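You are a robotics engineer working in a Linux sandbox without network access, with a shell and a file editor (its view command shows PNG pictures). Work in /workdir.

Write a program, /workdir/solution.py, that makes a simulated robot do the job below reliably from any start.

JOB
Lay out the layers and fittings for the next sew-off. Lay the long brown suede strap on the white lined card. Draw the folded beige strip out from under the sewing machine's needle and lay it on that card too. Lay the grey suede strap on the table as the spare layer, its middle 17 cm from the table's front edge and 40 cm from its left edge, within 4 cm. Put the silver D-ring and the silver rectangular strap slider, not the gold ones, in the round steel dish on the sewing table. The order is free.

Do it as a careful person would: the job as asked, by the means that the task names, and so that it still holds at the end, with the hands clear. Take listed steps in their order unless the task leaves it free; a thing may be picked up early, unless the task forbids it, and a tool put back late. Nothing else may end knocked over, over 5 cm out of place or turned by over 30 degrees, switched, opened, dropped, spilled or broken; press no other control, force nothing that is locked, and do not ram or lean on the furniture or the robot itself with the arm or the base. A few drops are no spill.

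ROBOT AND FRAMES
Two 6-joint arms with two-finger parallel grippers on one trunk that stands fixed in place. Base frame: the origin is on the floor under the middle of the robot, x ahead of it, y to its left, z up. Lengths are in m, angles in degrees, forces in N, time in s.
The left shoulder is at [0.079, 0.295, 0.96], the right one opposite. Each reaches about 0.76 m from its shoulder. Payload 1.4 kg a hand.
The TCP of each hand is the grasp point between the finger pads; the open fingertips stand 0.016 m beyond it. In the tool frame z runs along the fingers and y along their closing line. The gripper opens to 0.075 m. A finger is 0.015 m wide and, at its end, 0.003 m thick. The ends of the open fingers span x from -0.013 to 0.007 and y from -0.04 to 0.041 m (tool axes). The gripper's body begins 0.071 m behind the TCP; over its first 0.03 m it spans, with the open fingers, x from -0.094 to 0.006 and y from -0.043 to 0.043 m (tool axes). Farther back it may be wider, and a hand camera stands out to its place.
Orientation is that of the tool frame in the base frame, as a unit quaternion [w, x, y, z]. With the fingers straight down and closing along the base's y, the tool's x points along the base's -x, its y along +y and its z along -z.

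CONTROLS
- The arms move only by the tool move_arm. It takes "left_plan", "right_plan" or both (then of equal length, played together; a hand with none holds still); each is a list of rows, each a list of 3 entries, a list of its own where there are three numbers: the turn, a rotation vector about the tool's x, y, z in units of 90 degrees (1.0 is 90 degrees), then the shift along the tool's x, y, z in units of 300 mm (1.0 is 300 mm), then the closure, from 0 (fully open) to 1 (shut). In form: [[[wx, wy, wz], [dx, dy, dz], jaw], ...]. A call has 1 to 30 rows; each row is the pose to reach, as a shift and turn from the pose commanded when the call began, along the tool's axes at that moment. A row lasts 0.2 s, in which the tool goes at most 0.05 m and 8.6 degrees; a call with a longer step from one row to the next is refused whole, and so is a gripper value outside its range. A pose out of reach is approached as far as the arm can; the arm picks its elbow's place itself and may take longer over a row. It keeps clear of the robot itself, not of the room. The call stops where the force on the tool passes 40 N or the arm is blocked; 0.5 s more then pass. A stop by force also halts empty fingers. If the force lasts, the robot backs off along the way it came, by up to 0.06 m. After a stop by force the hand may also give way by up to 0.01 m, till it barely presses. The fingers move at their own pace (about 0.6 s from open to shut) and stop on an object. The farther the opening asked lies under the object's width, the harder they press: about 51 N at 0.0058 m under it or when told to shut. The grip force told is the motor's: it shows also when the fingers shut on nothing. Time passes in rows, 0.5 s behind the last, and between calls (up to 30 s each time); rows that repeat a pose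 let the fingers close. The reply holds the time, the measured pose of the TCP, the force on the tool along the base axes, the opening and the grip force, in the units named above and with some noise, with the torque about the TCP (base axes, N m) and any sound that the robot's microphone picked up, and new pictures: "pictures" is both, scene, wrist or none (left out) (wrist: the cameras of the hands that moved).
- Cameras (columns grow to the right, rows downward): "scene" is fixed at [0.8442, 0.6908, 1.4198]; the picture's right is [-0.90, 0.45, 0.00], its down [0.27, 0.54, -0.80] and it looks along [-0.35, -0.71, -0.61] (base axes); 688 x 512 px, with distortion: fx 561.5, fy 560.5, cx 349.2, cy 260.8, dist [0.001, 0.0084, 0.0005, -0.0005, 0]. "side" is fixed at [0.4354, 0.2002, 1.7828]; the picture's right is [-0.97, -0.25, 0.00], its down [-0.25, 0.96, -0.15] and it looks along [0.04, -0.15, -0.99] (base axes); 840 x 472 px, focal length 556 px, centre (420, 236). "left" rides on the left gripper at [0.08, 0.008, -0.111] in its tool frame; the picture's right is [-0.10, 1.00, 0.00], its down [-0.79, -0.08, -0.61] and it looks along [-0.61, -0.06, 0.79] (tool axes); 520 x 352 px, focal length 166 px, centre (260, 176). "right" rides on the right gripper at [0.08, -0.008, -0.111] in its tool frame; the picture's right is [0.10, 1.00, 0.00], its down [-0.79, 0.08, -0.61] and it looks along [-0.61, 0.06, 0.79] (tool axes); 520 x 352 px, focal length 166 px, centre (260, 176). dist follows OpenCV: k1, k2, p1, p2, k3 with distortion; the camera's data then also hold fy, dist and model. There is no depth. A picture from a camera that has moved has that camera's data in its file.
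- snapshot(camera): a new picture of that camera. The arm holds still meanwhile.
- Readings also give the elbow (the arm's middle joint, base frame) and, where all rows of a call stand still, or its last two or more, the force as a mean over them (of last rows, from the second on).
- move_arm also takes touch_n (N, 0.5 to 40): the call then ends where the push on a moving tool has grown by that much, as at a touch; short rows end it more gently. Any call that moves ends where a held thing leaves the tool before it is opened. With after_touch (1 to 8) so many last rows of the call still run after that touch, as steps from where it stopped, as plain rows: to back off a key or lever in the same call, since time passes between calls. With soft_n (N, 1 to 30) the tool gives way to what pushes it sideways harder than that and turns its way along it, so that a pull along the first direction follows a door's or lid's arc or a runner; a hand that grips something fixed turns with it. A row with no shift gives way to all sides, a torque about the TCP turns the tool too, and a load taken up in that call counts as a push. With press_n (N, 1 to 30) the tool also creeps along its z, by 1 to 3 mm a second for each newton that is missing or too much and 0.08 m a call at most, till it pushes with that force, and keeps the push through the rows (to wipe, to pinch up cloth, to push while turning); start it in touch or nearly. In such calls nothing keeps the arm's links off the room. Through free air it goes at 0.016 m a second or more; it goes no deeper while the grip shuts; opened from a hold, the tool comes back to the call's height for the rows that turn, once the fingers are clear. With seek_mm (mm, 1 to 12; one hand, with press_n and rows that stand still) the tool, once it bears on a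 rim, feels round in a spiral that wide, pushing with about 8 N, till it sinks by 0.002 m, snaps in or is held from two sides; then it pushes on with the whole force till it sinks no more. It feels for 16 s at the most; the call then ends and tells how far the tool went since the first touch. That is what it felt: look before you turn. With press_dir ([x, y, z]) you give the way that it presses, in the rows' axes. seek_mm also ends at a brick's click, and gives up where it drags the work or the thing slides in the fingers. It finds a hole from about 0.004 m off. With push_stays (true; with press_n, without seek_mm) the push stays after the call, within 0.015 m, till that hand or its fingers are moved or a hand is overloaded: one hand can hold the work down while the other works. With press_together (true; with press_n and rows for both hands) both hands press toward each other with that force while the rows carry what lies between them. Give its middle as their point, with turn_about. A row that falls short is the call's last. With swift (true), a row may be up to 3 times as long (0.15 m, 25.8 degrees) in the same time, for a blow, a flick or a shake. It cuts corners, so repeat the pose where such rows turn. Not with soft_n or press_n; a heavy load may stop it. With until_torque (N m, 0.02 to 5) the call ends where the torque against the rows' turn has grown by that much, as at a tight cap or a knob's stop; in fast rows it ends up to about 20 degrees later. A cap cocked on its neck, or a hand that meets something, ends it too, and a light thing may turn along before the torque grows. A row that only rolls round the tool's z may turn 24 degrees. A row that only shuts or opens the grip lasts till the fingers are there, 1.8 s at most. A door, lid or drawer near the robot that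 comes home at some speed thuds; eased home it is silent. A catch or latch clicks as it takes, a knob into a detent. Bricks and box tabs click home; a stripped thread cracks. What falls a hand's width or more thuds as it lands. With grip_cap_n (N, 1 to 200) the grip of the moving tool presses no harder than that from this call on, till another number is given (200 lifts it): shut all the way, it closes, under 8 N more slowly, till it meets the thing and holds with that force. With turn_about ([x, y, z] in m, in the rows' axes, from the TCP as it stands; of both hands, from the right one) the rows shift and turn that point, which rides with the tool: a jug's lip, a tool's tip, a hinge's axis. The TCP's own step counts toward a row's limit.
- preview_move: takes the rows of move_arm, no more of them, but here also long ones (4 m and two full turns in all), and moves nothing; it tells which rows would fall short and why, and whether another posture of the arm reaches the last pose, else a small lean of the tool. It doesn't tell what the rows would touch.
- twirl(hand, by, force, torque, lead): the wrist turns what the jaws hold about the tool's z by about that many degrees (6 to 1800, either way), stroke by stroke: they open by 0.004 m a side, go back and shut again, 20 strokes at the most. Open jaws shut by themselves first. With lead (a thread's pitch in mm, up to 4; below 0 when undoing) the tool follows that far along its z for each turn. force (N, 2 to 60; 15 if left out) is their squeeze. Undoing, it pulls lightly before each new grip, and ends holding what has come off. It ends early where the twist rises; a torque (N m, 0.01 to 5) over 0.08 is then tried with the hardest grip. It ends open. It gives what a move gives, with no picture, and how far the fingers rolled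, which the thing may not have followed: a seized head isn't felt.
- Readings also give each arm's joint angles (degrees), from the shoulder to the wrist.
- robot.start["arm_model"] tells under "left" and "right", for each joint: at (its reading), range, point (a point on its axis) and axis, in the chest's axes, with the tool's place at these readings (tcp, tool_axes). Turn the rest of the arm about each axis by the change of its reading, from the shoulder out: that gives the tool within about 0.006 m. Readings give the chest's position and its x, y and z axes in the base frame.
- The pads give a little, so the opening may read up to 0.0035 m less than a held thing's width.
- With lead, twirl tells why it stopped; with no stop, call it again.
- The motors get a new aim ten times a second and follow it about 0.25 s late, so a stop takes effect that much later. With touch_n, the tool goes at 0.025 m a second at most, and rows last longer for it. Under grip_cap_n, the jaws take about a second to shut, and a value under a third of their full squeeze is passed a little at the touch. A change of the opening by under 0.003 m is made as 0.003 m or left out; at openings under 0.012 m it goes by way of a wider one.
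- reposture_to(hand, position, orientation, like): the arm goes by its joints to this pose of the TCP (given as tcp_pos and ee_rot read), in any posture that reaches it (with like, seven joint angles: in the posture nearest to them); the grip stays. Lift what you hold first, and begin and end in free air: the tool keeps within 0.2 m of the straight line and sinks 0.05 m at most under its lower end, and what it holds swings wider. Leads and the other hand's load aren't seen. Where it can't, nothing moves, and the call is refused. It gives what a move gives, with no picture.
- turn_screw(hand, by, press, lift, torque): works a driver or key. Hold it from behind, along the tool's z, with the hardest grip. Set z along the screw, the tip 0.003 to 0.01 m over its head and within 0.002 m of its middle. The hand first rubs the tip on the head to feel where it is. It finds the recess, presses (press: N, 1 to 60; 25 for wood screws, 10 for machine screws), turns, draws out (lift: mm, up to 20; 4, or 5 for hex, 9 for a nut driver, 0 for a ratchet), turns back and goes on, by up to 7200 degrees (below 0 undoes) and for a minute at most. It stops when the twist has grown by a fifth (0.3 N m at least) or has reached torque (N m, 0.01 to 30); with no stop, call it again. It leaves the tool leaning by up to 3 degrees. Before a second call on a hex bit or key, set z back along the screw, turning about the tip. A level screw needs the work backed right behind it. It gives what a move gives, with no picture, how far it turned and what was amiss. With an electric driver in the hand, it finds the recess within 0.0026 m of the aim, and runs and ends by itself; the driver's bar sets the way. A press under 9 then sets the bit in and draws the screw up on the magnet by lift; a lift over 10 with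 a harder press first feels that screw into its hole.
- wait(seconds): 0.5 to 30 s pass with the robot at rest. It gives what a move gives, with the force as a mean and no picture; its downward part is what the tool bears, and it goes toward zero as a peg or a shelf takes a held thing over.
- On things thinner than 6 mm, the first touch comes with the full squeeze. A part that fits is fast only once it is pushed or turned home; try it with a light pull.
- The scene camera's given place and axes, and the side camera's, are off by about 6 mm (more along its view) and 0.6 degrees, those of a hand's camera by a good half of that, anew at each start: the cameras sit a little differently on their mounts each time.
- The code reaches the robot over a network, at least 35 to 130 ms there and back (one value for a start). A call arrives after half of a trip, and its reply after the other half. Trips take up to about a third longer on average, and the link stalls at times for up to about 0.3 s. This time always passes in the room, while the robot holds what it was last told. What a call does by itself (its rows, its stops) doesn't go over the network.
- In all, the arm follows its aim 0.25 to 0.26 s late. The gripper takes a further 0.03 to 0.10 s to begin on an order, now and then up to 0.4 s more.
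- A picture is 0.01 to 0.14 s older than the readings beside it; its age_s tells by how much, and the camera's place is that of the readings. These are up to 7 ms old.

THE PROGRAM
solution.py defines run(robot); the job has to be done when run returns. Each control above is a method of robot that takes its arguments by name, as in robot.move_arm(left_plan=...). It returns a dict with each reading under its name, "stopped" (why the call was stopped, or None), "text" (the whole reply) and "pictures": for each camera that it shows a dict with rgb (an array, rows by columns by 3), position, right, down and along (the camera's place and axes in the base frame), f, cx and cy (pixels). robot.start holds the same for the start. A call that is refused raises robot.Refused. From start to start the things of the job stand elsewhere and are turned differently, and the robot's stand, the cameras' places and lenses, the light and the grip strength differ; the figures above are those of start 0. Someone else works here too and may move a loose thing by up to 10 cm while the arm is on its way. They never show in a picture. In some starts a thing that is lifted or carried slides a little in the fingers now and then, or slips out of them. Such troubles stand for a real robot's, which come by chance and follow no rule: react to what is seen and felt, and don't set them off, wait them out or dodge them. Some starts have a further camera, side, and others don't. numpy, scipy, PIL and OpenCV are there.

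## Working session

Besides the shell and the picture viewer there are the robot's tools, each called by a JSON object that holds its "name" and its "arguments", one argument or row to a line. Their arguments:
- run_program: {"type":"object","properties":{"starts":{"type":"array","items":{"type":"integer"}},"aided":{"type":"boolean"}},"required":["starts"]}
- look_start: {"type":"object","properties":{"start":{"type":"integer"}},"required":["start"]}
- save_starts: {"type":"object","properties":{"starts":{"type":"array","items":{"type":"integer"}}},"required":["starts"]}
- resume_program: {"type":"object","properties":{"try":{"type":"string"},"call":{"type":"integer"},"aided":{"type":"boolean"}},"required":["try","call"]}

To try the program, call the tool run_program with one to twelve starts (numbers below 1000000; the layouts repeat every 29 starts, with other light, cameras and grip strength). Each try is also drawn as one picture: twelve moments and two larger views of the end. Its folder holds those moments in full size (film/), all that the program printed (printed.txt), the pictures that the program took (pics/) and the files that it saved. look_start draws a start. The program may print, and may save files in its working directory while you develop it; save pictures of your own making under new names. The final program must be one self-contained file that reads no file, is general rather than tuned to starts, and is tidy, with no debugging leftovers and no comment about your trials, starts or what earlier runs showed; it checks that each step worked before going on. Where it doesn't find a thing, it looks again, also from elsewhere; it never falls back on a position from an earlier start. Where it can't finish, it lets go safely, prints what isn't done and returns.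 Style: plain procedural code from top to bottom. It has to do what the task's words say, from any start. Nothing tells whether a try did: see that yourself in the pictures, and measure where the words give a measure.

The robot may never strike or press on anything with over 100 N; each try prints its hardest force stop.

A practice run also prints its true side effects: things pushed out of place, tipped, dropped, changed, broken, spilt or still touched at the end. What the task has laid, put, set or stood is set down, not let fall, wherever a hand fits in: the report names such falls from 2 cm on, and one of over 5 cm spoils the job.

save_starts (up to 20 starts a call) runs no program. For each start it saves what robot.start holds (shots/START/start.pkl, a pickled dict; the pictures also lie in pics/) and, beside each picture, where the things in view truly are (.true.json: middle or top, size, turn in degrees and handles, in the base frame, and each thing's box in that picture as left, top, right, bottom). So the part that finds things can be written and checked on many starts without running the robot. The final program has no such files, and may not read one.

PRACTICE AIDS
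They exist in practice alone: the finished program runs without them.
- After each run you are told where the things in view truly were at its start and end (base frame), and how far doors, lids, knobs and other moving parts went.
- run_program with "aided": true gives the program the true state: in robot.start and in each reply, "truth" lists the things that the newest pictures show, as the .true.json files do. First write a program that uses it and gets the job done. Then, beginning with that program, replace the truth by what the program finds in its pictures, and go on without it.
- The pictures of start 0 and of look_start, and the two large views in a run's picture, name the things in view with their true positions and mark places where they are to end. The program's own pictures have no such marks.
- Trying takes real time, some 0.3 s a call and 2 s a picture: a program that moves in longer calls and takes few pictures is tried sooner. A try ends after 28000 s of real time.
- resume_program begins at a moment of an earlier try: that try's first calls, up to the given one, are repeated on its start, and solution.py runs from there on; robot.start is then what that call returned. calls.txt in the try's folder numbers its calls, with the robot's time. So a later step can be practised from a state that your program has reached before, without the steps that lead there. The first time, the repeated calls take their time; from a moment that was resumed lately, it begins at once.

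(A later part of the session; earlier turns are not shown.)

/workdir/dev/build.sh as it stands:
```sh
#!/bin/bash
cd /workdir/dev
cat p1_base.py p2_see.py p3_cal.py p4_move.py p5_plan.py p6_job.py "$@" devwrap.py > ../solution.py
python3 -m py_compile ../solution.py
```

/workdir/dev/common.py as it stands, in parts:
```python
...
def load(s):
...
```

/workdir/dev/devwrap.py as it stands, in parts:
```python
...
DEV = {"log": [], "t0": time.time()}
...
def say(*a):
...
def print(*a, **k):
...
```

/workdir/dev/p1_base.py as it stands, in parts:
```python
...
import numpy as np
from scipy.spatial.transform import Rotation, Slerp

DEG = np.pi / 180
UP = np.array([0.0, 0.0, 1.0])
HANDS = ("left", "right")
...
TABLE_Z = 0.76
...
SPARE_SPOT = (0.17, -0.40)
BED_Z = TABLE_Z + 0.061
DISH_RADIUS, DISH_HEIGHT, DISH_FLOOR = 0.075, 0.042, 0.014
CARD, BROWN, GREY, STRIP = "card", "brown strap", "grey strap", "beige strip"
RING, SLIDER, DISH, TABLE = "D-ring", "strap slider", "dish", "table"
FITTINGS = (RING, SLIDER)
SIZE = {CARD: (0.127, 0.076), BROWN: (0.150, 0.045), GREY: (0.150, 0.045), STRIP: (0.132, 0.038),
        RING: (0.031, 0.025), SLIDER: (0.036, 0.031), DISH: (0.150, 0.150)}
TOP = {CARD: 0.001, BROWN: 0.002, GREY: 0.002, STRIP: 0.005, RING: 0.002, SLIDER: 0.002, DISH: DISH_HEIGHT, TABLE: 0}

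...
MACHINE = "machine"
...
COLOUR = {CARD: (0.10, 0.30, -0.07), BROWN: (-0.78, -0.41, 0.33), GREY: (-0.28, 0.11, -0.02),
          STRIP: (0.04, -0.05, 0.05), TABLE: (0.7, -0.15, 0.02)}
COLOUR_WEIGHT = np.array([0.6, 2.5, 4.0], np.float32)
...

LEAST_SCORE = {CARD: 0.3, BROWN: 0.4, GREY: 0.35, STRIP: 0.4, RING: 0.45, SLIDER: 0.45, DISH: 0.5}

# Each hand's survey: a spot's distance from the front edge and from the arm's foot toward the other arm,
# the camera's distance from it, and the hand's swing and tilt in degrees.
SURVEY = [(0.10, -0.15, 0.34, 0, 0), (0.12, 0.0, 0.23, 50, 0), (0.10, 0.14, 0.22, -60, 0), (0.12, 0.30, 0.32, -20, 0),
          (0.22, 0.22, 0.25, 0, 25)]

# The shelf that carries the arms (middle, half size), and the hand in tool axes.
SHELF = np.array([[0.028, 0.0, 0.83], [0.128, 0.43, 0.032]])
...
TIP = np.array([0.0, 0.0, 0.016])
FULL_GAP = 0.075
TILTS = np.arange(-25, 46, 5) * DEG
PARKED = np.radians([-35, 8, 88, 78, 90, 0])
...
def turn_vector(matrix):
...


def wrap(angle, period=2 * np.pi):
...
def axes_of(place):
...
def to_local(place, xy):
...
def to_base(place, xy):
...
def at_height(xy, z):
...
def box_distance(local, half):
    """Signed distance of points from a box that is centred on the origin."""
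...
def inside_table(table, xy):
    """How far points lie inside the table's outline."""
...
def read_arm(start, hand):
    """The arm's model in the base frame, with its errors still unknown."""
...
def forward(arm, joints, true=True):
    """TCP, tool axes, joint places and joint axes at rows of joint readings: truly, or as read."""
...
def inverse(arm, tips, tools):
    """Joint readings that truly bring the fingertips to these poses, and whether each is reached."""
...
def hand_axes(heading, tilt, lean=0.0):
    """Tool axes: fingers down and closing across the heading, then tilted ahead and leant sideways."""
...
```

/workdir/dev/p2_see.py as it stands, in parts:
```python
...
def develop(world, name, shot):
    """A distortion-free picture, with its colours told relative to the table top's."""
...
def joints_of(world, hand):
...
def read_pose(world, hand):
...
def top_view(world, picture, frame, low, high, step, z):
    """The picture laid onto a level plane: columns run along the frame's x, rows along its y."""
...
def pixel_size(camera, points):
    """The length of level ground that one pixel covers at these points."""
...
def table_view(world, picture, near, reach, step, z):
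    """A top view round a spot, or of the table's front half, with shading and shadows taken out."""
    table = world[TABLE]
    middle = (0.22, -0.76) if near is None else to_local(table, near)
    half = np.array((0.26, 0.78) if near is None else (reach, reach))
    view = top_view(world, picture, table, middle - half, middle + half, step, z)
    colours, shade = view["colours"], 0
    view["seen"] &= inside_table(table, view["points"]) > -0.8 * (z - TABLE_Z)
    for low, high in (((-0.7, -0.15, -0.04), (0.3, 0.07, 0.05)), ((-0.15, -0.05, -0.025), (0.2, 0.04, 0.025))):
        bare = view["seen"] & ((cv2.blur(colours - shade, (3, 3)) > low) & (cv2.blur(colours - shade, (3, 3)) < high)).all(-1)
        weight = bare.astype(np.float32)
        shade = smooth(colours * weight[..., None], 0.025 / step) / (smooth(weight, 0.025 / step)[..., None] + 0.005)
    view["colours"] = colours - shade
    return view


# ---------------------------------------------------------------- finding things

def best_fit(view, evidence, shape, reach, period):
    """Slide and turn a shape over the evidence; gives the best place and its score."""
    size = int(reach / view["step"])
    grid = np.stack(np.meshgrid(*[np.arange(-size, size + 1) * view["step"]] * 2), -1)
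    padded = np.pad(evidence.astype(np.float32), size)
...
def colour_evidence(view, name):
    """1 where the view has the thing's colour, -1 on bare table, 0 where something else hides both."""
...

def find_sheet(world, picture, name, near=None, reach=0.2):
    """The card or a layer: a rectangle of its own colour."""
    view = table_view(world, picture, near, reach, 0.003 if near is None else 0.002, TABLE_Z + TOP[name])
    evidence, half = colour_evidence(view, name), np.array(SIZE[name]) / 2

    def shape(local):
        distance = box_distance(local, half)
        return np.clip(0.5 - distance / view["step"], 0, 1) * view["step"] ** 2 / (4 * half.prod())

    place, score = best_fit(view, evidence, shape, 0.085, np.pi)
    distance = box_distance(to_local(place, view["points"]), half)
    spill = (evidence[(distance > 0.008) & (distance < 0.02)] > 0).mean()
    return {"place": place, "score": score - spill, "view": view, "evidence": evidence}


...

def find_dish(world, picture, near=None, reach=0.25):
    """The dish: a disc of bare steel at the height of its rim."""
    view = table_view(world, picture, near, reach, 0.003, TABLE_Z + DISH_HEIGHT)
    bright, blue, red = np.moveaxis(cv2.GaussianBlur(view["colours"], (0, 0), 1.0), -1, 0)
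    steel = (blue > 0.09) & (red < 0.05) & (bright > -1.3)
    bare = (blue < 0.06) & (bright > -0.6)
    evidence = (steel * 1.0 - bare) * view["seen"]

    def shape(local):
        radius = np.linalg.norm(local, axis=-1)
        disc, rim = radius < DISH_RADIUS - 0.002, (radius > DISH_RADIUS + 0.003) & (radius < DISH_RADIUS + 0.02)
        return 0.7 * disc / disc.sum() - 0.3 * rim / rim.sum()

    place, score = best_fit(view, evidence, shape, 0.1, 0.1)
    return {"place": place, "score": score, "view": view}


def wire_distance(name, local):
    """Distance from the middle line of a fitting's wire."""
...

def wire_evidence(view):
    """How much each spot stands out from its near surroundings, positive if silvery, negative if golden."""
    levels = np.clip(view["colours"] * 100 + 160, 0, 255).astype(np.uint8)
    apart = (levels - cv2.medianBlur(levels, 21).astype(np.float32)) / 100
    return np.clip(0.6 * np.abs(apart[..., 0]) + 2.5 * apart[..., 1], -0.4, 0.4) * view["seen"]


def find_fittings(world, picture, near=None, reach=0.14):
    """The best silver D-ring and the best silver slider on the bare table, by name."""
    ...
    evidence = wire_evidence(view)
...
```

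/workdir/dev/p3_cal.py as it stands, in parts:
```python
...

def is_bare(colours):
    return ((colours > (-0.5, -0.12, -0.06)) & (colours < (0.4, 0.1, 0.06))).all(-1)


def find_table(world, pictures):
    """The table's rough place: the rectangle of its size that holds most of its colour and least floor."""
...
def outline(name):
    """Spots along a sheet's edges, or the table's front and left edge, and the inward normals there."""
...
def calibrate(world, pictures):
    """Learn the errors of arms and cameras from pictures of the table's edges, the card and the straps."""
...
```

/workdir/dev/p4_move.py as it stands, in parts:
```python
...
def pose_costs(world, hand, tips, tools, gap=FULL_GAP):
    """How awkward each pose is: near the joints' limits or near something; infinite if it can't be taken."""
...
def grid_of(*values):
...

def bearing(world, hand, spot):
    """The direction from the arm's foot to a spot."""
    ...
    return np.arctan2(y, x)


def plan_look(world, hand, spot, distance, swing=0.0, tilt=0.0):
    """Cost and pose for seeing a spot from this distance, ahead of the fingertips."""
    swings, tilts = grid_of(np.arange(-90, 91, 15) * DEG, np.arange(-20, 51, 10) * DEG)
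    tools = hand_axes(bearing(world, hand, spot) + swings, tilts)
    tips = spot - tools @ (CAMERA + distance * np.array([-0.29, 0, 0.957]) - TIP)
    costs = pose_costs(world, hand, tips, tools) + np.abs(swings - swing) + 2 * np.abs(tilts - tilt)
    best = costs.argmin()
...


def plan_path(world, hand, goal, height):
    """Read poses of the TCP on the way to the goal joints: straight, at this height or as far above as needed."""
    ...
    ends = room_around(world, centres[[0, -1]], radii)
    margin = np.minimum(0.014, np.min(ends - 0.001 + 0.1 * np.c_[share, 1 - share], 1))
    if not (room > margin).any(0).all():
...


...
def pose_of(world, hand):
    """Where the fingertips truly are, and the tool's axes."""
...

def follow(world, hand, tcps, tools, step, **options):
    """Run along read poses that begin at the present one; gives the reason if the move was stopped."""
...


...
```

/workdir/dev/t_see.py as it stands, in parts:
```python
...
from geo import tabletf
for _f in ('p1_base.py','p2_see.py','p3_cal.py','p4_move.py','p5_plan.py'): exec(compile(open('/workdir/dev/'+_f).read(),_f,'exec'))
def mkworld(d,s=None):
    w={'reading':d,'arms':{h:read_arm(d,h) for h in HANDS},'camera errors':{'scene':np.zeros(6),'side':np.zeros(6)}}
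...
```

View /workdir/dev/out/a.png

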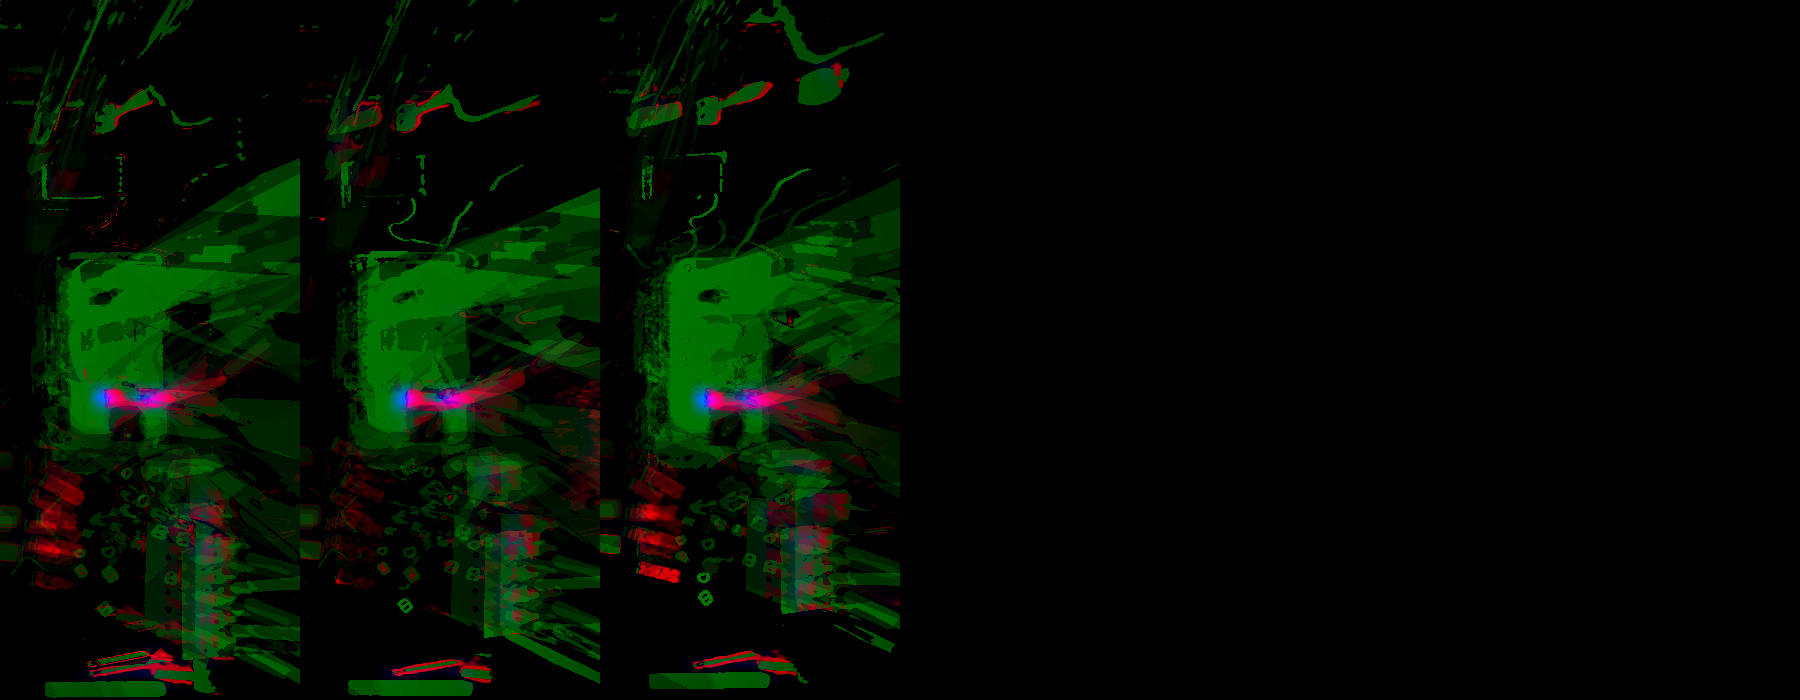

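```bash
cd /workdir/dev; python3 - <<'E'
s=open('p2_see.py').read()
i=s.index('def find_sheet'); j=s.index('def find_dish')
s=s[:i]+'''def find_sheet(world, picture, name, near=None):
    """The card or a layer: a rectangle of its own colour, or for the card of what lies on it."""
    view = table_view(world, picture, near, 0.2, 0.003 if near is None else 0.002, TABLE_Z + TOP[name])
    evidence, half = colour_evidence(view, name), np.array(SIZE[name]) / 2
    if name == CARD and near is not None:
        covered = (colour_evidence(view, BROWN) > 0) | (colour_evidence(view, STRIP) > 0) & ~on_offcuts(world, view)
        evidence = np.where(covered & (evidence < 0.5), 0.5, evidence)
    if name == STRIP:
        evidence = evidence * ~on_offcuts(world, view)

    def shape(local):
        distance = box_distance(local, half)
        return np.clip(0.5 - distance / view["step"], 0, 1) * view["step"] ** 2 / (4 * half.prod())

    place, score = best_fit(view, evidence, shape, 0.085, np.pi)
    distance = box_distance(to_local(place, view["points"]), half)
    spill = (evidence[(distance > 0.008) & (distance < 0.02)] > 0.5).mean()
    return {"place": place, "score": min(score - spill, 0.2 + 5 * (evidence[distance < 0] > 0.5).mean()), "view": view, "evidence": evidence}


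def find_offcuts(world, pictures):
    """The spots of the table on which other beige suede lies."""
    views = [table_view(world, picture, None, 0, 0.004, TABLE_Z + TOP[BROWN]) for picture in pictures]
    evidence = sum(colour_evidence(view, STRIP) / pixel_size(view["camera"], view["points"]) ** 2 for view in views)
    return views[0]["points"][cv2.medianBlur((evidence > 0).astype(np.uint8), 3) > 0][:, :2]


def on_offcuts(world, view):
    return KDTree(world["offcuts"]).query(view["points"][..., :2], distance_upper_bound=0.01)[0] < 0.01


def find_strip_end(world, pictures, near=None):
    """The near end of the strip at the height of the machine's bed, which is olive all round it."""
    middle, half = ((0.45, -0.76), (0.3, 0.7)) if near is None else (to_local(world[TABLE], near), 0.13)
    step, suede, around, total = 0.002 if near is None else 0.001, 0, 0, 0.05
    for picture in pictures:
        view = top_view(world, picture, world[TABLE], np.subtract(middle, half), np.add(middle, half), step, BED_Z + 0.009)
        weight = view["seen"] * np.minimum(1, 0.002 / pixel_size(view["camera"], view["points"])) ** 2
        beige = np.maximum(colour_evidence(view, STRIP), 0) * np.clip(5 * view["colours"][..., 0] + 2.2, 0, 1)
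        olive = cv2.blur(view["colours"], (3, 3))[..., 1] < -0.15
        suede, total = suede + weight * beige, total + weight
        around = around + weight * (1 - beige) * np.maximum(olive, 0 if near is None else 0.7)
    x, y = np.meshgrid(*[np.arange(-0.07, 0.0701, step)] * 2)
    lane = np.abs(y) < SIZE[STRIP][1] / 2
    inner, ahead = lane & (x >= 0) & (x < 0.04), lane & (x < -0.01)
    outer = (x > -0.018) & (x < 0.03) & (np.abs(y) < 0.04) & ~inner
    shares = [cv2.filter2D(image / total, -1, mask / mask.sum()) for image, mask in ((suede, inner), (around, outer), (suede, ahead))]
    scores = shares[0] * shares[1] * (1 - shares[2]) ** 2
    cell = np.unravel_index(scores.argmax(), scores.shape)
    return {"place": np.append(view["points"][cell][:2], world[TABLE][2]), "score": scores[cell], "maps": (suede / total, around / total, scores)}


'''+s[j:]
i=s.index('def find_fittings')
s=s[:i]+'''def find_fittings(world, picture, near=None, in_dish=False):
    """The best silver D-ring and the best silver slider, by name: on the bare table, or in the dish."""
    view = table_view(world, picture, near, 0.09 if in_dish else 0.14, 0.001, TABLE_Z + TOP[RING] + in_dish * DISH_FLOOR)
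    evidence = wire_evidence(view, in_dish)
    radius = np.hypot(*np.meshgrid(*[np.arange(-28, 29) * 0.001] * 2))
    hoop, around = (radius > 0.009) & (radius < 0.019), (radius > 0.022) & (radius < 0.028)
    promise = cv2.filter2D(evidence, -1, hoop / hoop.sum()) - cv2.filter2D(np.abs(evidence), -1, around / around.sum())
    if in_dish:
        promise[np.linalg.norm(view["points"][..., :2] - near, axis=-1) > DISH_RADIUS - 0.022] = 0
    else:
        bare = view["seen"] & is_bare(cv2.blur(view["colours"], (5, 5)))
        promise[cv2.filter2D(bare.astype(np.float32), -1, around / around.sum()) < 0.45] = 0
        promise[pixel_size(view["camera"], view["points"]) > 0.003] = 0
    found = {}
    for _ in range(6):
        row, column = np.unravel_index(promise.argmax(), promise.shape)
        if promise[row, column] < 0.005:
            break
        cv2.circle(promise, (int(column), int(row)), 22, 0, -1)
        window = np.s_[max(row - 32, 0):row + 33, max(column - 32, 0):column + 33]
        part = dict(view, points=view["points"][window], colours=view["colours"][window])
        fits = {name: fit_wire(part, evidence[window], name, in_dish) for name in FITTINGS}
        name = max(fits, key=lambda key: fits[key]["score"])
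        if name not in found or fits[name]["score"] > found[name]["score"]:
            found[name] = fits[name]
    return found


'''
s=s.replace('''def wire_evidence(view):
    """How much each spot stands out from its near surroundings, positive if silvery, negative if golden."""''','''def wire_evidence(view, in_dish):
    """How much each spot stands out from its near surroundings; on the table, negative if golden."""''')
s=s.replace('''+ 2.5 * apart[..., 1], -0.4, 0.4) * view["seen"]
''','''+ (0 if in_dish else 2.5) * apart[..., 1], -0.4, 0.4) * view["seen"]


def fit_wire(view, evidence, name, in_dish):
    """The place where a fitting's wire suits a small view best, and the correlation there."""
    blur = float(np.hypot(0.0014, 0.7 * pixel_size(view["camera"], view["points"].mean((0, 1)))))

    def shape(local):
        wire, disc = np.exp(-0.5 * (wire_distance(name, local) / blur) ** 2), np.linalg.norm(local, axis=-1) < 0.025
        wire = (wire - wire[disc].mean()) * disc
        return wire / np.linalg.norm(wire)

    place, score = best_fit(view, evidence, shape, 0.025, 2 * np.pi if name == RING else np.pi)
    local = to_local(place, view["points"])
    patch = evidence[np.linalg.norm(local, axis=-1) < 0.025]
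    silvery = in_dish or view["colours"][wire_distance(name, local) < 0.002][:, 1].mean() > 0.02
    return {"place": place, "score": float(silvery * score / (np.linalg.norm(patch - patch.mean()) + 0.3))}
''')
s=s.replace('def find_dish(world, picture, near=None, reach=0.25):','def find_dish(world, picture, near=None):').replace("view = table_view(world, picture, near, reach, 0.003, TABLE_Z + DISH_HEIGHT)","view = table_view(world, picture, near, 0.25, 0.003, TABLE_Z + DISH_HEIGHT)")
s=s.replace('''# ---------------------------------------------------------------- finding things
''','''# ---------------------------------------------------------------- finding things

def is_bare(colours):
    return ((colours > (-0.5, -0.12, -0.06)) & (colours < (0.4, 0.1, 0.06))).all(-1)

''')
s=s.replace("middle = (0.22, -0.76) if","middle = (0.22, -0.76) if")
open('p2_see.py','w').write(s)
s=open('p3_cal.py').read()
s=s.replace('''def is_bare(colours):
    return ((colours > (-0.5, -0.12, -0.06)) & (colours < (0.4, 0.1, 0.06))).all(-1)


''','')
open('p3_cal.py','w').write(s)
s=open('p1_base.py').read()
s=s.replace("from scipy.spatial.transform","from scipy.spatial import KDTree\nfrom scipy.spatial.transform")
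s=s.replace("STRIP: (0.132, 0.038)","STRIP: (0.122, 0.038)").replace("STRIP: 0.005","STRIP: 0.008")
s=s.replace('''          STRIP: (0.04, -0.05, 0.05), TABLE''','''          TABLE''')
open('p1_base.py','w').write(s)

s=open('p4_move.py').read()
i=s.index('def follow'); 
s=s[:i]+'''def send(world, hand, rows):
    world["reading"] = world["robot"].move_arm(**{hand + "_plan": rows})
    if world["reading"]["stopped"]:
        world["command"][hand] = read_pose(world, hand)
        raise RuntimeError("the %s hand was stopped (%s)" % (hand, world["reading"]["stopped"]))


def follow(world, hand, tcps, tools, step):
    """Lead the arm's command through these read poses, by so much a row."""
    tcps, tools = np.vstack([world["command"][hand][0], *tcps]), np.array([world["command"][hand][1], *tools])
    turns = np.linalg.norm(turn_vector(tools[1:] @ tools[:-1].transpose(0, 2, 1)), axis=1)
    lengths = np.maximum(np.linalg.norm(np.diff(tcps, axis=0), axis=1) / step, turns / min(7.5 * DEG, 6 * step))
    progress = np.append(0, np.cumsum(lengths + 1e-6))
    marks = np.linspace(0, progress[-1], int(np.ceil(progress[-1])) + 1)
    tcps = np.transpose([np.interp(marks, progress, column) for column in tcps.T])
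    tools = Slerp(progress, Rotation.from_matrix(tools))(marks).as_matrix()
    for first in range(0, len(marks) - 1, 22):
        tcp, tool, chunk = tcps[first], tools[first], slice(first + 1, first + 23)
        turns, shifts = turn_vector(tool.T @ tools[chunk]) / (90 * DEG), (tcps[chunk] - tcp) @ tool / 0.3
        send(world, hand, [[spin, shift, world["jaw"][hand]] for spin, shift in zip(turns.tolist(), shifts.tolist())])
        world["command"][hand] = tcps[chunk][-1], tools[chunk][-1]


def joints_for(world, hand, tip, tool):
    (joints,), (reached,) = inverse(world["arms"][hand], tip, tool)
    if not reached:
        raise RuntimeError("the %s hand can't reach its pose" % hand)
    return joints


def slide(world, hand, tip, tool, step=0.015):
    """Command a straight move to a pose, which ends any pressing."""
    follow(world, hand, *forward(world["arms"][hand], joints_for(world, hand, tip, tool), False)[:2], step)


def nudge(world, hand, tip, tool):
    """Add to the command what the soft joints fall short of a pose by."""
    joints = [joints_of(world, hand), inverse(world["arms"][hand], tip, tool)[0][0]]
    (tcp, wanted_tcp), (axes, wanted_axes) = forward(world["arms"][hand], joints, False)[:2]
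    command = world["command"][hand]
    follow(world, hand, [command[0] + wanted_tcp - tcp], [wanted_axes @ axes.T @ command[1]], 0.015)


def settle(world, hand, tip, tool, within):
    for _ in range(4):
        now, axes = pose_of(world, hand)
        if np.linalg.norm(tip - now) < within and np.linalg.norm(turn_vector(tool @ axes.T)) < 8 * within:
            return
        nudge(world, hand, tip, tool)
    if np.linalg.norm(tip - pose_of(world, hand)[0]) > within + 0.01:
        raise RuntimeError("the %s hand doesn't get to its pose" % hand)


def travel(world, hand, tip, tool, height=0.05, within=0.02):
    """Go to a pose by a clear path, with the other arm out of the way."""
    other = HANDS[hand == "left"]
    if not world["parked"][other]:
        park(world, other)
    world["parked"][hand] = False
    follow(world, hand, *plan_path(world, hand, joints_for(world, hand, tip, tool), height), 0.02 if world["load"] else 0.04)
    settle(world, hand, tip, tool, within)


def park(world, hand):
    """Fold the arm away to its own side, well above the table."""
    follow(world, hand, *plan_path(world, hand, PARKED, 0.06), 0.045)
    world["parked"][hand] = True


def set_gap(world, hand, gap):
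    """Open or shut the fingers."""
    jaw = float(np.clip(1 - gap / FULL_GAP, 0, 1))
    if jaw != world["jaw"][hand]:
        world["jaw"][hand] = jaw
        send(world, hand, [[[0, 0, 0], [0, 0, 0], jaw]] * 2)


def gap_of(world, hand):
    return world["reading"][hand + "_finger_gap"]


def touch_down(world, hand, tip, tool, leeway):
    """Sink to a pose in small steps till the hand stops following, at most so far below the pose."""
    stalls, height = 0, pose_of(world, hand)[0][2] - tip[2]
    while height > -leeway and stalls < (1 if height < 0.002 else 2 if height < 0.008 else 4):
        nudge(world, hand, tip + (height - 0.005) * UP, tool)
        before, height = height, pose_of(world, hand)[0][2] - tip[2]
        stalls = stalls + 1 if before - height < 0.0012 else 0
    say("touch", (pose_of(world, hand)[0] - tip).round(4), stalls)
    return height


def back_off(world, hand, distance):
    """Draw the hand back along its fingers, or straight up where the arm can't do that."""
    tip, tool = pose_of(world, hand)
    for away in (tip - distance * tool[:, 2], tip + distance * UP, tip + distance / 3 * UP):
        if np.isfinite(pose_costs(world, hand, away[None], tool[None], gap_of(world, hand))[0]):
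            return slide(world, hand, away, tool)


def take_picture(world, camera):
    return develop(world, camera, world["robot"].snapshot(camera=camera)["pictures"][camera])


'''
s=s.replace('''def plan_look(world, hand, spot, distance, swing=0.0, tilt=0.0):
    """Cost and pose for seeing a spot from this distance, ahead of the fingertips."""
    swings, tilts = grid_of(np.arange(-90, 91, 15) * DEG, np.arange(-20, 51, 10) * DEG)
    tools = hand_axes(bearing(world, hand, spot) + swings, tilts)''','''def plan_look(world, hand, spot, distance, heading, tilt):
    """Cost and pose for seeing a spot ahead of the fingertips, as near to this heading and tilt as can be."""
    swings, tilts = grid_of(np.arange(-120, 121, 15) * DEG, np.arange(-20, 51, 10) * DEG)
    tools = hand_axes(heading + swings, tilts)''').replace("np.abs(swings - swing)","np.abs(swings)")
i=s.index('def bearing'); j=s.index('def plan_look'); s=s[:i]+s[j:]
s=s.replace("np.minimum(0.014, np.min(ends","np.minimum(0.016, np.min(ends")
open('p4_move.py','w').write(s)

s=open('p1_base.py').read()
i=s.index('SURVEY = ['); j=s.index('# The shelf that')
s=s[:i]+'''SURVEY = [(0.10, -0.15, 0.34, -20, 0), (0.12, 0.0, 0.23, 50, 0), (0.10, 0.14, 0.22, -45, 0), (0.12, 0.30, 0.32, 20, 0),
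          (0.30, 0.22, 0.36, 10, 20)]

'''+s[j:]
s=s.replace("the hand's swing and tilt in degrees","the hand's heading toward the other arm and its tilt, in degrees")
s=s.replace("STRIP: 0.4, RING: 0.45, SLIDER: 0.45, DISH: 0.5}","STRIP: 0.35, RING: 0.55, SLIDER: 0.55, DISH: 0.55, MACHINE: 0.3}")
open('p1_base.py','w').write(s)
E
cat > p5_plan.py <<'E'
# ---------------------------------------------------------------- choosing how to pinch and where to lay

def footprint_distance(world, name, xy):
    """Distance of points from a thing's outline."""
    if name == DISH:
        return np.linalg.norm(xy - world[DISH][:2], axis=-1) - DISH_RADIUS
    return box_distance(to_local(world[name], xy), np.array(SIZE[name]) / 2)


def things_besides(world, name):
    return [other for other in SIZE if other != name and other in world]


def free_room(world, name, middles, yaw):
    """How far a thing would lie from other things and from the table's edge, with its middle at each spot."""
    grid = np.stack(np.meshgrid(np.linspace(-0.5, 0.5, 9), [-0.5, 0, 0.5]), -1).reshape(-1, 1, 2)
    points = middles + to_base(np.array([0, 0, yaw]), grid * SIZE[name])
    distances = [footprint_distance(world, other, points) for other in things_besides(world, name)]
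    return np.min([inside_table(world[TABLE], points), *distances], (0, 1))


def goal_of(world, name):
    """Where a thing is to lie: its place, the height there, and how much its direction matters."""
    table = world[TABLE]
    if name in FITTINGS:
        place = np.append(world[DISH][:2] + (0.022 if name == RING else -0.022) * axes_of(table)[1], 0)
        return {"place": place, "z": TABLE_Z + DISH_FLOOR, "aligned": 0}
    if name == GREY:
        shifts = np.transpose(grid_of(*[np.arange(-3, 4) * 0.006] * 2))
        middles = to_base(table, SPARE_SPOT + shifts)
        merits = np.minimum(free_room(world, GREY, middles, table[2]), 0.012) - 0.5 * np.linalg.norm(shifts, axis=1)
        return {"place": np.append(middles[merits.argmax()], table[2]), "z": TABLE_Z, "aligned": 1}
    side = np.copysign(1, to_local(world[CARD], world[BROWN])[1]) if BROWN in world else 1
    place = np.append(to_base(world[CARD], (0, side * (0.013 if name == BROWN else -0.015))), world[CARD][2])
    return {"place": place, "z": TABLE_Z + TOP[CARD], "aligned": 4}


def choice(choices, costs):
    return {key: values[costs.argmin()] for key, values in dict(choices, cost=costs).items()}


def pinch_choices(world, hand, name):
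    """Ways to pinch a thing that lies on the table: a fitting by its sides, a layer across its width."""
    place, fitting = world[name], name in FITTINGS
    if fitting:
        turns, skews, offsets, tilts = grid_of(np.arange(4) * 90 * DEG, np.arange(-30, 31, 15) * DEG, [0.0], TILTS)
    else:
        turns, skews, offsets, tilts = grid_of([0, np.pi], np.arange(-15, 16, 15) * DEG, np.arange(-2, 3) * 0.02, TILTS)
    tools = hand_axes(place[2] + turns + skews, tilts)
    tips = at_height(to_base(place, np.c_[offsets, 0 * offsets]), TABLE_Z)
    widths = np.abs(np.c_[np.sin(turns + skews), np.cos(turns + skews)]) @ (SIZE[name] if fitting else (0.015, SIZE[name][1]))
    gaps = np.minimum(widths + 0.022, FULL_GAP)
    costs = pose_costs(world, hand, tips, tools, gaps.mean()) + 2.5 * np.abs(skews) + 20 * np.abs(offsets) + 2 * (tilts - 5 * DEG) ** 2
    swept = tips[:, :2] + (np.linspace(-0.5, 0.5, 9)[:, None] * (gaps + 0.006))[..., None] * tools[:, :2, 1]
    costs += 100 * np.maximum(0.008 - inside_table(world[TABLE], swept).min(0), 0)
    for other in things_besides(world, name):
        if other != DISH:
            costs += np.clip(0.016 - footprint_distance(world, other, swept).min(0), 0, 0.02) * (60 if other == CARD else 150)
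    return {"cost": costs, "tip": tips, "tool": tools, "tilt": tilts, "gap": gaps, "offset": offsets * np.cos(turns), "sag": 0 * gaps}


def draw_path(world, tips, headings, tilts):
    """Poses for pinching the strip's end on the machine's bed and drawing it out toward the table's front."""
    back = np.append(-axes_of(world[MACHINE])[0], 0)
    return [(tips + drawn * back + lifted * UP, hand_axes(headings, tilts - righted * DEG))
            for drawn, lifted, righted in ((0, 0, 0), (0.035, 0.018, 0), (0.075, 0.02, 3), (0.15, 0.03, 14))]


def draw_choices(world, hand):
    """Ways to pinch the strip's end, with the fingers nearly level so that the hand clears the machine's head."""
    skews, tilts, depths = grid_of(np.arange(-40, 41, 5) * DEG, np.arange(54, 71, 2) * DEG, [0.013, 0.016, 0.019])
    tips, headings = at_height(to_base(world["strip end"], np.c_[depths, 0 * depths]), BED_Z + 0.005), world[MACHINE][2] + skews
    poses = draw_path(world, tips, headings, tilts)
    costs = 2.5 * np.abs(skews) + 50 * (0.019 - depths) + 2 * np.abs(tilts - 62 * DEG) + pose_costs(world, hand, *poses[0], 0.062)
    costs += 0.3 * sum(pose_costs(world, hand, *pose, 0.01) for pose in poses[1:])
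    return {"cost": costs, "tip": tips, "tool": poses[0][1], "tilt": tilts, "heading": headings, "gap": 0.062 + 0 * tilts,
            "offset": depths + 0.003 - SIZE[STRIP][0] / 2, "sag": 0.012 + 0 * tilts}


def lay_choices(world, hand, goal, offset=0.0, sag=0.0):
    """Ways to lay a thing that is held so far ahead of its middle and hangs so far below the fingertips."""
    turns, tilts, leans = grid_of(np.arange(0, 360, 15) * DEG, TILTS, np.array([-12, 0, 12]) * DEG)
    headings = goal["place"][2] + turns
    tools = hand_axes(headings, tilts, leans)
    tips = at_height(goal["place"][:2] + offset * np.c_[np.cos(headings), np.sin(headings)], goal["z"] + sag)
    costs = pose_costs(world, hand, tips, tools, 0.03) + 4 * np.abs(leans) + goal["aligned"] * np.abs(np.sin(turns))
    return {"cost": costs, "tip": tips, "tool": tools, "tilt": tilts, "heading": headings}


def plan_lay(world, hand, goal, pinch):
    """The best way to lay what this pinch holds, keeping it as level as it lay."""
    lays = lay_choices(world, hand, goal, pinch["offset"], pinch["sag"])
    swings = np.linalg.norm(turn_vector(lays["tool"] @ pose_of(world, hand)[1].T), axis=1)
    return choice(lays, lays["cost"] + 3 * np.abs(lays["tilt"] - pinch["tilt"]) + 0.1 * swings)


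def plan_pinch(world, name, hands=HANDS):
    """The best hand and pinch; one that can't go on to the thing's goal is taken only for want of another."""
    plans = []
    for hand in hands:
        drawn = name == STRIP and STRIP not in world
        pinches = draw_choices(world, hand) if drawn else pinch_choices(world, hand, name)
        lays = lay_choices(world, hand, goal_of(world, name), np.median(pinches["offset"]), pinches["sag"][0])
        onward = np.minimum((lays["cost"] + 3 * np.abs(lays["tilt"] - pinches["tilt"][:, None])).min(1), 8)
        plans.append(dict(choice(pinches, pinches["cost"] + onward), hand=hand))
    pinch = min(plans, key=lambda plan: plan["cost"] + 0.2 * world["parked"][plan["hand"]])
    say("pinch", name, pinch["hand"], "cost %.1f tilt %d offset %.3f" % (pinch["cost"], pinch["tilt"] / DEG, pinch["offset"]), pinch.get("heading"))
    if not np.isfinite(pinch["cost"]):
        raise RuntimeError("no hand can get at the %s" % name)
    return pinch


def plan_stopover(world, hand, name, pinch):
    """A way to lay a held thing on a free spot of the table, as near to both arms as can be."""
    middles = to_base(world[TABLE], np.transpose(grid_of(np.arange(0.06, 0.21, 0.02), np.arange(-1.3, -0.1, 0.03))))
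    middles = middles[free_room(world, name, middles, world[TABLE][2]) > 0.025]
    far = np.max([np.linalg.norm(middles - arm["point"][0, :2], axis=1) for arm in world["arms"].values()], 0)
    for middle in middles[far.argsort()[::3]]:
        lay = plan_lay(world, hand, {"place": np.append(middle, world[TABLE][2]), "z": TABLE_Z, "aligned": 4}, pinch)
        if lay["cost"] < 3:
            return lay
    raise RuntimeError("there is no free spot for the %s" % name)


E
cat > p6_job.py <<'E'
# ---------------------------------------------------------------- keeping track of the things

def find(world, picture, name, near=None):
    """The thing's place and score in this picture, or None if it doesn't show clearly."""
    if name in FITTINGS:
        found = find_fittings(world, picture, near).get(name)
    else:
        found = find_dish(world, picture, near) if name == DISH else find_sheet(world, picture, name, near)
    say("  find", picture["name"], name, found and (found["place"].round(3), round(found["score"], 2))) if near is not None else 0
    return found if found and found["score"] > LEAST_SCORE[name] else None


def update(world, picture, name, slack=0.0):
    """Note where a thing shows near its last place, if that is beyond the slack; tells whether it showed."""
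    found = find(world, picture, name, world[name][:2]) if name in world else None
    if found and np.linalg.norm(found["place"][:2] - world[name][:2]) >= slack:
        world[name] = found["place"]
    return found is not None


def look_at(world, spot, distance, heading, tilt=0.0, hands=HANDS):
    """A picture of a spot by the hand that gets there best, or None if none does."""
    plans = {hand: plan_look(world, hand, spot, distance, world[TABLE][2] + heading * DEG, tilt * DEG) for hand in hands}
    hand = min(plans, key=lambda key: plans[key][0] + 0.7 * world["parked"][key])
    cost, tip, tool = plans[hand]
    if not np.isfinite(cost):
        return None
    travel(world, hand, tip, tool)
    set_gap(world, hand, FULL_GAP)
    return take_picture(world, hand)


def look_for(world, name):
    """Look for a thing on the table: from three sides where it was last, then all along the table's front."""
    spots = to_base(world[TABLE], [(0.17, -along) for along in np.arange(0.1, 1.4, 0.17)])
    if name in world:
        spots = [world[name][:2]] * 3 + sorted(spots, key=lambda spot: np.linalg.norm(spot - world[name][:2]))
    for count, spot in enumerate(spots):
        picture = look_at(world, at_height(spot, TABLE_Z), 0.22 if name in FITTINGS else 0.28, (0, 50, -50)[count % 3])
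        found = picture and find(world, picture, name, spot)
        if found:
            world[name] = found["place"]
            return
        if picture and name in FITTINGS and name in seen_in_dish(world, picture):
            return
    raise RuntimeError("the %s can't be found" % name)


def seen_in_dish(world, picture):
    """The names of the fittings that this picture shows in the dish; notes their places."""
    update(world, picture, DISH, 0.008)
    finds = find_fittings(world, picture, world[DISH][:2], in_dish=True)
    say("  in dish", {name: (found["place"].round(3), round(found["score"], 2)) for name, found in finds.items()})
    places = {name: found["place"] for name, found in finds.items() if found["score"] > LEAST_SCORE[name] - 0.1}
    world.update(places)
    return list(places)


def look_for_strip_end(world):
    """Find the strip's near end from two sides; at first sight it also tells where the machine stands."""
    spots = [world["strip end"]] if "strip end" in world else []
    spots += list(to_base(world[TABLE], [(0.35, -along) for along in np.arange(0.3, 1.2, 0.2)]))
    for spot in spots:
        pictures = [look_at(world, at_height(spot, BED_Z), 0.27, heading, 20) for heading in (-15, 15)]
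        pictures = [picture for picture in pictures if picture]
        found = pictures and find_strip_end(world, pictures, spot[:2])
        say("strip end", found and (found["place"], found["score"], to_local(world[TABLE], found["place"])))
        if found and found["score"] > LEAST_SCORE[MACHINE]:
            world["strip end"] = found["place"]
            if not world["strip moved"]:
                world[MACHINE] = found["place"]
            return
    raise RuntimeError("the %s can't be found on the machine" % STRIP)


def survey(world):
    """Find the table, look over its front half with both hands, calibrate, and find the things."""
    shots = world["reading"]["pictures"]
    for names in (["scene"], shots, shots):
        pictures = [develop(world, name, shots[name]) for name in names]
        world[TABLE] = find_table(world, pictures)
    note_best(world, [picture for picture in pictures if picture["name"] not in HANDS], DISH)
    for hand, inward in zip(HANDS, (-1, 1)):
        foot = to_local(world[TABLE], world["arms"][hand]["point"][0])
        for back, across, distance, heading, tilt in SURVEY:
            spot = at_height(to_base(world[TABLE], (back, foot[1] + inward * across)), TABLE_Z)
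            pictures.append(look_at(world, spot, distance, heading * inward, tilt, [hand]))
    park(world, "right")
    pictures += [take_picture(world, name) for name in shots if name not in HANDS]
    pictures = [picture for picture in pictures if picture]
    miss = calibrate(world, pictures)
    say("miss", miss, len(pictures))
    for name in (DISH, RING, SLIDER):
        note_best(world, pictures, name)
    world["offcuts"] = find_offcuts(world, pictures)
    found = find_strip_end(world, pictures)
    say("strip end", found["place"], found["score"], to_local(world[TABLE], found["place"]))
    if found["score"] > LEAST_SCORE[MACHINE]:
        world[MACHINE] = world["strip end"] = found["place"]


def note_best(world, pictures, name):
    """Note the place at which most of these pictures show a thing, from the one that shows it best."""
    finds = [found for found in (find(world, picture, name) for picture in pictures) if found]

    def support(found):
        return found["score"] + sum(other["score"] - 0.5 for other in finds if np.linalg.norm(other["place"][:2] - found["place"][:2]) < 0.015)

    say(name, [(found["place"][:2].round(3).tolist(), round(found["score"], 2)) for found in finds])
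    if finds:
        world[name] = max(finds, key=support)["place"]


def is_in_place(world, name):
    """Whether a thing, where it was last seen, lies as the job asks."""
    if name not in world or DESTINATION[name] not in world:
        return False
    local = to_local(world[DESTINATION[name]], world[name])
    if name == GREY:
        return np.linalg.norm(local - SPARE_SPOT) < 0.03
    return np.linalg.norm(local) < DISH_RADIUS - 0.015 if name in FITTINGS else (np.abs(local) < (0.03, 0.026)).all()


def inspect(world, name, picture):
    """See from this picture, or else from elsewhere, where a thing and what it is to lie on are now."""
    if name in FITTINGS:
        if not (picture and name in seen_in_dish(world, picture)):
            look_for(world, name)
        return
    for thing in (name,) if name == GREY else (name, CARD):
        if not (picture and update(world, picture, thing, 0.015 * (thing == CARD))):
            look_for(world, thing)


# ---------------------------------------------------------------- moving the things

def grip(world, name, pinch):
    """Come down round the thing, shut the fingers and check that they hold it."""
    hand = pinch["hand"]
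    slide(world, hand, pinch["tip"] + 0.014 * UP, pinch["tool"], 0.012)
    settle(world, hand, pinch["tip"] + 0.014 * UP, pinch["tool"], 0.004)
    if touch_down(world, hand, pinch["tip"], pinch["tool"], 0.009) > 0.01:
        raise RuntimeError("the fingers met something beside the %s" % name)
    set_gap(world, hand, 0)
    say("gap", gap_of(world, hand), world["reading"][hand + "_finger_force"], (pose_of(world, hand)[0] - pinch["tip"]).round(4))
    if not holds(world, hand):
        raise RuntimeError("the fingers missed the %s" % name)
    ahead = np.append(pinch["tool"][[1, 0], 1] * [1, -1], 0) @ pinch["tool"]
    radius = 0.006 if name in FITTINGS else 0.015
    spread = np.linspace(-1, 1, 7) * (SIZE[name][0] / 2 - radius) - pinch["offset"]
    world["load"] = [np.append(TIP + along * ahead + radius * UP @ pinch["tool"], radius) for along in spread]
    world["pinch"] = pinch


def holds(world, hand):
    return world["jaw"][hand] == 1 and gap_of(world, hand) > 0.001


def pick_up(world, name):
    """Bring a hand over the thing and look, till it lies where the pinch is planned; pinch and lift it."""
    for _ in range(5):
        pinch, planned = plan_pinch(world, name), world[name]
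        hand = pinch["hand"]
        travel(world, hand, pinch["tip"] + 0.055 * UP, pinch["tool"], within=0.008)
        set_gap(world, hand, FULL_GAP)
        picture = take_picture(world, hand)
        for other in FITTINGS:
            if other != name and other in world and footprint_distance(world, other, planned[:2]) < 0.08:
                update(world, picture, other)
        if not update(world, picture, name):
            look_for(world, name)
        elif np.linalg.norm(world[name][:2] - planned[:2]) < 0.015:
            pinch = plan_pinch(world, name, [hand])
            travel(world, hand, pinch["tip"] + 0.04 * UP, pinch["tool"], 0.04)
            set_gap(world, hand, pinch["gap"])
            grip(world, name, pinch)
            return slide(world, hand, pinch["tip"] + 0.028 * UP, pinch["tool"])
    raise RuntimeError("the %s doesn't stay put" % name)


def draw_out(world):
    """Pinch the strip's near end and draw it out from under the needle."""
    look_for_strip_end(world)
    pinch = plan_pinch(world, STRIP)
    hand, poses = pinch["hand"], draw_path(world, pinch["tip"], pinch["heading"], pinch["tilt"])
    travel(world, hand, *poses[2], 0.09, 0.006)
    set_gap(world, hand, pinch["gap"])
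    world["strip moved"] = True
    grip(world, STRIP, pinch)
    for pose in poses[1:]:
        slide(world, hand, *pose, 0.008)


def check_destination(world, name, cameras):
    """Look whether the dish or the card is still where it was, with these cameras till one shows it."""
    if name != GREY:
        any(update(world, take_picture(world, camera), DESTINATION[name], 0.006 if camera in HANDS else 0.015) for camera in cameras)


def carry(world, name):
    """Carry the held thing low to its goal, or to a free spot if this hand can't get there; gives the way to lay it."""
    pinch, fixed = world["pinch"], list(world["camera errors"])[::-1]
    hand = pinch["hand"]
    check_destination(world, name, fixed)
    for _ in range(4):
        goal = goal_of(world, name)
        lay = plan_lay(world, hand, goal, pinch)
        say("lay cost %.1f tilt %d heading %d" % (lay["cost"], lay["tilt"] / DEG, lay["heading"] / DEG))
        if not np.isfinite(lay["cost"]):
            break
        travel(world, hand, lay["tip"] + (0.045 if name in FITTINGS else 0.025) * UP, lay["tool"], 0.028, 0.008)
        check_destination(world, name, [hand] + fixed)
        if np.linalg.norm(goal_of(world, name)["place"][:2] - goal["place"][:2]) < 0.006:
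            return lay
    return carry_aside(world, name)


def carry_aside(world, name):
    hand = world["pinch"]["hand"]
    lay = plan_stopover(world, hand, name, world["pinch"])
    travel(world, hand, lay["tip"] + 0.025 * UP, lay["tool"], 0.028, 0.008)
    return lay


def set_down(world, name, lay):
    """Lower the held thing till it rests, let go of it and draw the hand clear."""
    hand = world["pinch"]["hand"]
    nudge(world, hand, lay["tip"] + 0.016 * UP, lay["tool"])
    touch_down(world, hand, lay["tip"], lay["tool"], 0.005)
    if not holds(world, hand):
        raise RuntimeError("the %s slipped out of the fingers" % name)
    slide(world, hand, pose_of(world, hand)[0] + 0.003 * UP, lay["tool"])
    say("release", gap_of(world, hand), (pose_of(world, hand)[0] - lay["tip"]).round(4))
    set_gap(world, hand, gap_of(world, hand) + (0.014 if name in FITTINGS else 0.052))
    note_dropped(world, name)
    back_off(world, hand, 0.07)
    set_gap(world, hand, FULL_GAP)


def note_dropped(world, name):
    """The held thing has left the hand; note where to look for it."""
    tip, tool = pose_of(world, world["pinch"]["hand"])
    heading = np.arctan2(-tool[0, 1], tool[1, 1])
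    if name == STRIP and STRIP not in world and to_local(world[MACHINE], tip)[0] > -0.07:
        world["strip end"] = np.append(tip[:2], world[MACHINE][2])
    else:
        world[name] = np.append(to_base(np.append(tip[:2], heading), (-world["pinch"]["offset"], 0)), heading)
    world["load"] = []


def transfer(world, name):
    """Move one thing to its goal and see where it has come to lie."""
    for needed in (DESTINATION[name], name):
        if needed not in world and needed != STRIP:
            look_for(world, needed)
    if name in world:
        pick_up(world, name)
    else:
        draw_out(world)
    set_down(world, name, carry(world, name))
    inspect(world, name, look_at(world, at_height(world[name], TABLE_Z), 0.22, 0))


def recover(world, name):
    """After a mishap, put down what is still held, or note where it fell, and draw the hand clear."""
    if world["load"] and holds(world, world["pinch"]["hand"]):
        return set_down(world, name, carry_aside(world, name))
    fell = bool(world["load"])
    if fell:
        note_dropped(world, name)
    for hand in HANDS:
        if not world["parked"][hand]:
            back_off(world, hand, 0.06)
    if fell and name in world:
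        look_for(world, name)


def attempt(action, *arguments):
    """Do a step; tells whether it went without a mishap."""
    try:
        action(*arguments)
    except RuntimeError as mishap:
        print("Mishap: %s." % mishap)
        return False
    return True


def run(robot):
    start = robot.start
    world = {"robot": robot, "reading": start, "arms": {hand: read_arm(start, hand) for hand in HANDS},
             "camera errors": {name: np.zeros(6) for name in start["pictures"] if name not in HANDS},
             "jaw": dict.fromkeys(HANDS, 0.0), "parked": dict.fromkeys(HANDS, False), "load": [], "strip moved": False}
    world["command"] = {hand: read_pose(world, hand) for hand in HANDS}
    DEV["world"] = world
    survey(world)
    for name in DESTINATION:
        for _ in range(4):
            if is_in_place(world, name):
                break
            say("=====", name)
            if not attempt(transfer, world, name):
                attempt(recover, world, name)
    say("===== final")
    for group, heading in ((FITTINGS, 0), ((BROWN, STRIP), 0), ((GREY,), 0)):
        picture = look_at(world, at_height(world[group[0]], TABLE_Z), 0.25, heading)
        for name in group:
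            attempt(inspect, world, name, picture)
    for hand in HANDS:
        park(world, hand)
    missing = [name for name in DESTINATION if not is_in_place(world, name)]
    print("Not done: %s." % ", ".join(missing) if missing else "All is laid out.")
E
python3 - <<'E'
s=open('/workdir/dev/p1_base.py').read()
s=s.replace('''FITTINGS = (RING, SLIDER)
''','''FITTINGS = (RING, SLIDER)
DESTINATION = {RING: DISH, SLIDER: DISH, BROWN: CARD, GREY: TABLE, STRIP: CARD}
''')
open('/workdir/dev/p1_base.py','w').write(s)
s=open('/workdir/dev/t_see.py').read()
s=s.replace("'p5_plan.py')","'p5_plan.py','p6_job.py')").replace("def mkworld","def say(*a): pass\ndef mkworld")
open('/workdir/dev/t_see.py','w').write(s)
E
cat > t_plan.py <<'E'
from t_see import *
def full(s):
    d=load(s); w=mkworld(d,s); w.update(places(s)); w['load']=[]; w['parked']={'left':True,'right':True}
    w['strip end']=w[MACHINE]=np.r_[to_base(w[TABLE],[0.356,-0.66]),w[TABLE][2]]
    return w
if __name__=='__main__':
  for s in range(29):
    w=full(s); t0=time.time(); p=plan_pinch(w,STRIP); g=goal_of(w,STRIP); l=plan_lay(w,p['hand'],g,p)
    print(s,p['hand'][0],'%.1f t%d s%d | lay %.1f t%d turn %d'%(p['cost'],round(p['tilt']/DEG),round((p['heading']-w[TABLE][2])/DEG),l['cost'],round(l['tilt']/DEG),round(wrap(l['heading']-w[CARD][2],np.pi)/DEG)),end=' || ' if s%3<2 else '\n')
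E
python3 t_plan.py; ./build.sh
```

```text
0 r 1.4 t62 s-5 | lay 1.0 t45 turn 0 || 1 l 1.7 t64 s-15 | lay 1.1 t45 turn 0 || 2 r 1.6 t66 s0 | lay 1.2 t45 turn 0
3 l 1.4 t62 s-5 | lay 1.0 t45 turn 0 || 4 l 3.3 t68 s-15 | lay 1.3 t45 turn 0 || 5 r 1.4 t62 s-5 | lay 1.0 t45 turn 0
6 l 1.7 t64 s-15 | lay 1.1 t45 turn 0 || 7 l 2.3 t62 s-5 | lay 1.9 t30 turn 0 || 8 r 2.1 t62 s-5 | lay 1.8 t35 turn 0
9 l 1.4 t62 s-5 | lay 1.0 t45 turn 0 || 10 r 1.4 t62 s-5 | lay 1.0 t45 turn 0 || 11 r 1.4 t62 s-5 | lay 1.0 t45 turn 0
12 l 1.4 t62 s-5 | lay 1.0 t45 turn 0 || 13 l 3.3 t68 s-15 | lay 1.3 t45 turn 0 || 14 r 1.6 t66 s0 | lay 1.2 t45 turn 0
15 r 1.4 t62 s-5 | lay 1.0 t45 turn 0 || 16 r 1.4 t62 s-5 | lay 1.0 t45 turn 0 || 17 r 3.5 t66 s0 | lay 3.1 t45 turn 15
18 l 1.4 t62 s-5 | lay 1.0 t45 turn 0 || 19 l 1.4 t62 s-5 | lay 1.0 t45 turn 0 || 20 l 1.4 t62 s-5 | lay 1.0 t45 turn 0
21 r 1.6 t66 s0 | lay 1.2 t45 turn 0 || 22 r 1.4 t62 s-5 | lay 1.0 t45 turn 0 || 23 l 1.4 t62 s-5 | lay 1.0 t45 turn 0
24 r 1.6 t66 s0 | lay 1.2 t45 turn 0 || 25 l 1.4 t62 s-5 | lay 1.0 t45 turn 0 || 26 l 1.7 t64 s-15 | lay 1.1 t45 turn 0
27 r 1.4 t62 s-5 | lay 1.0 t45 turn 0 || 28 r 1.4 t62 s-5 | lay 1.4 t40 turn 0 || 
```

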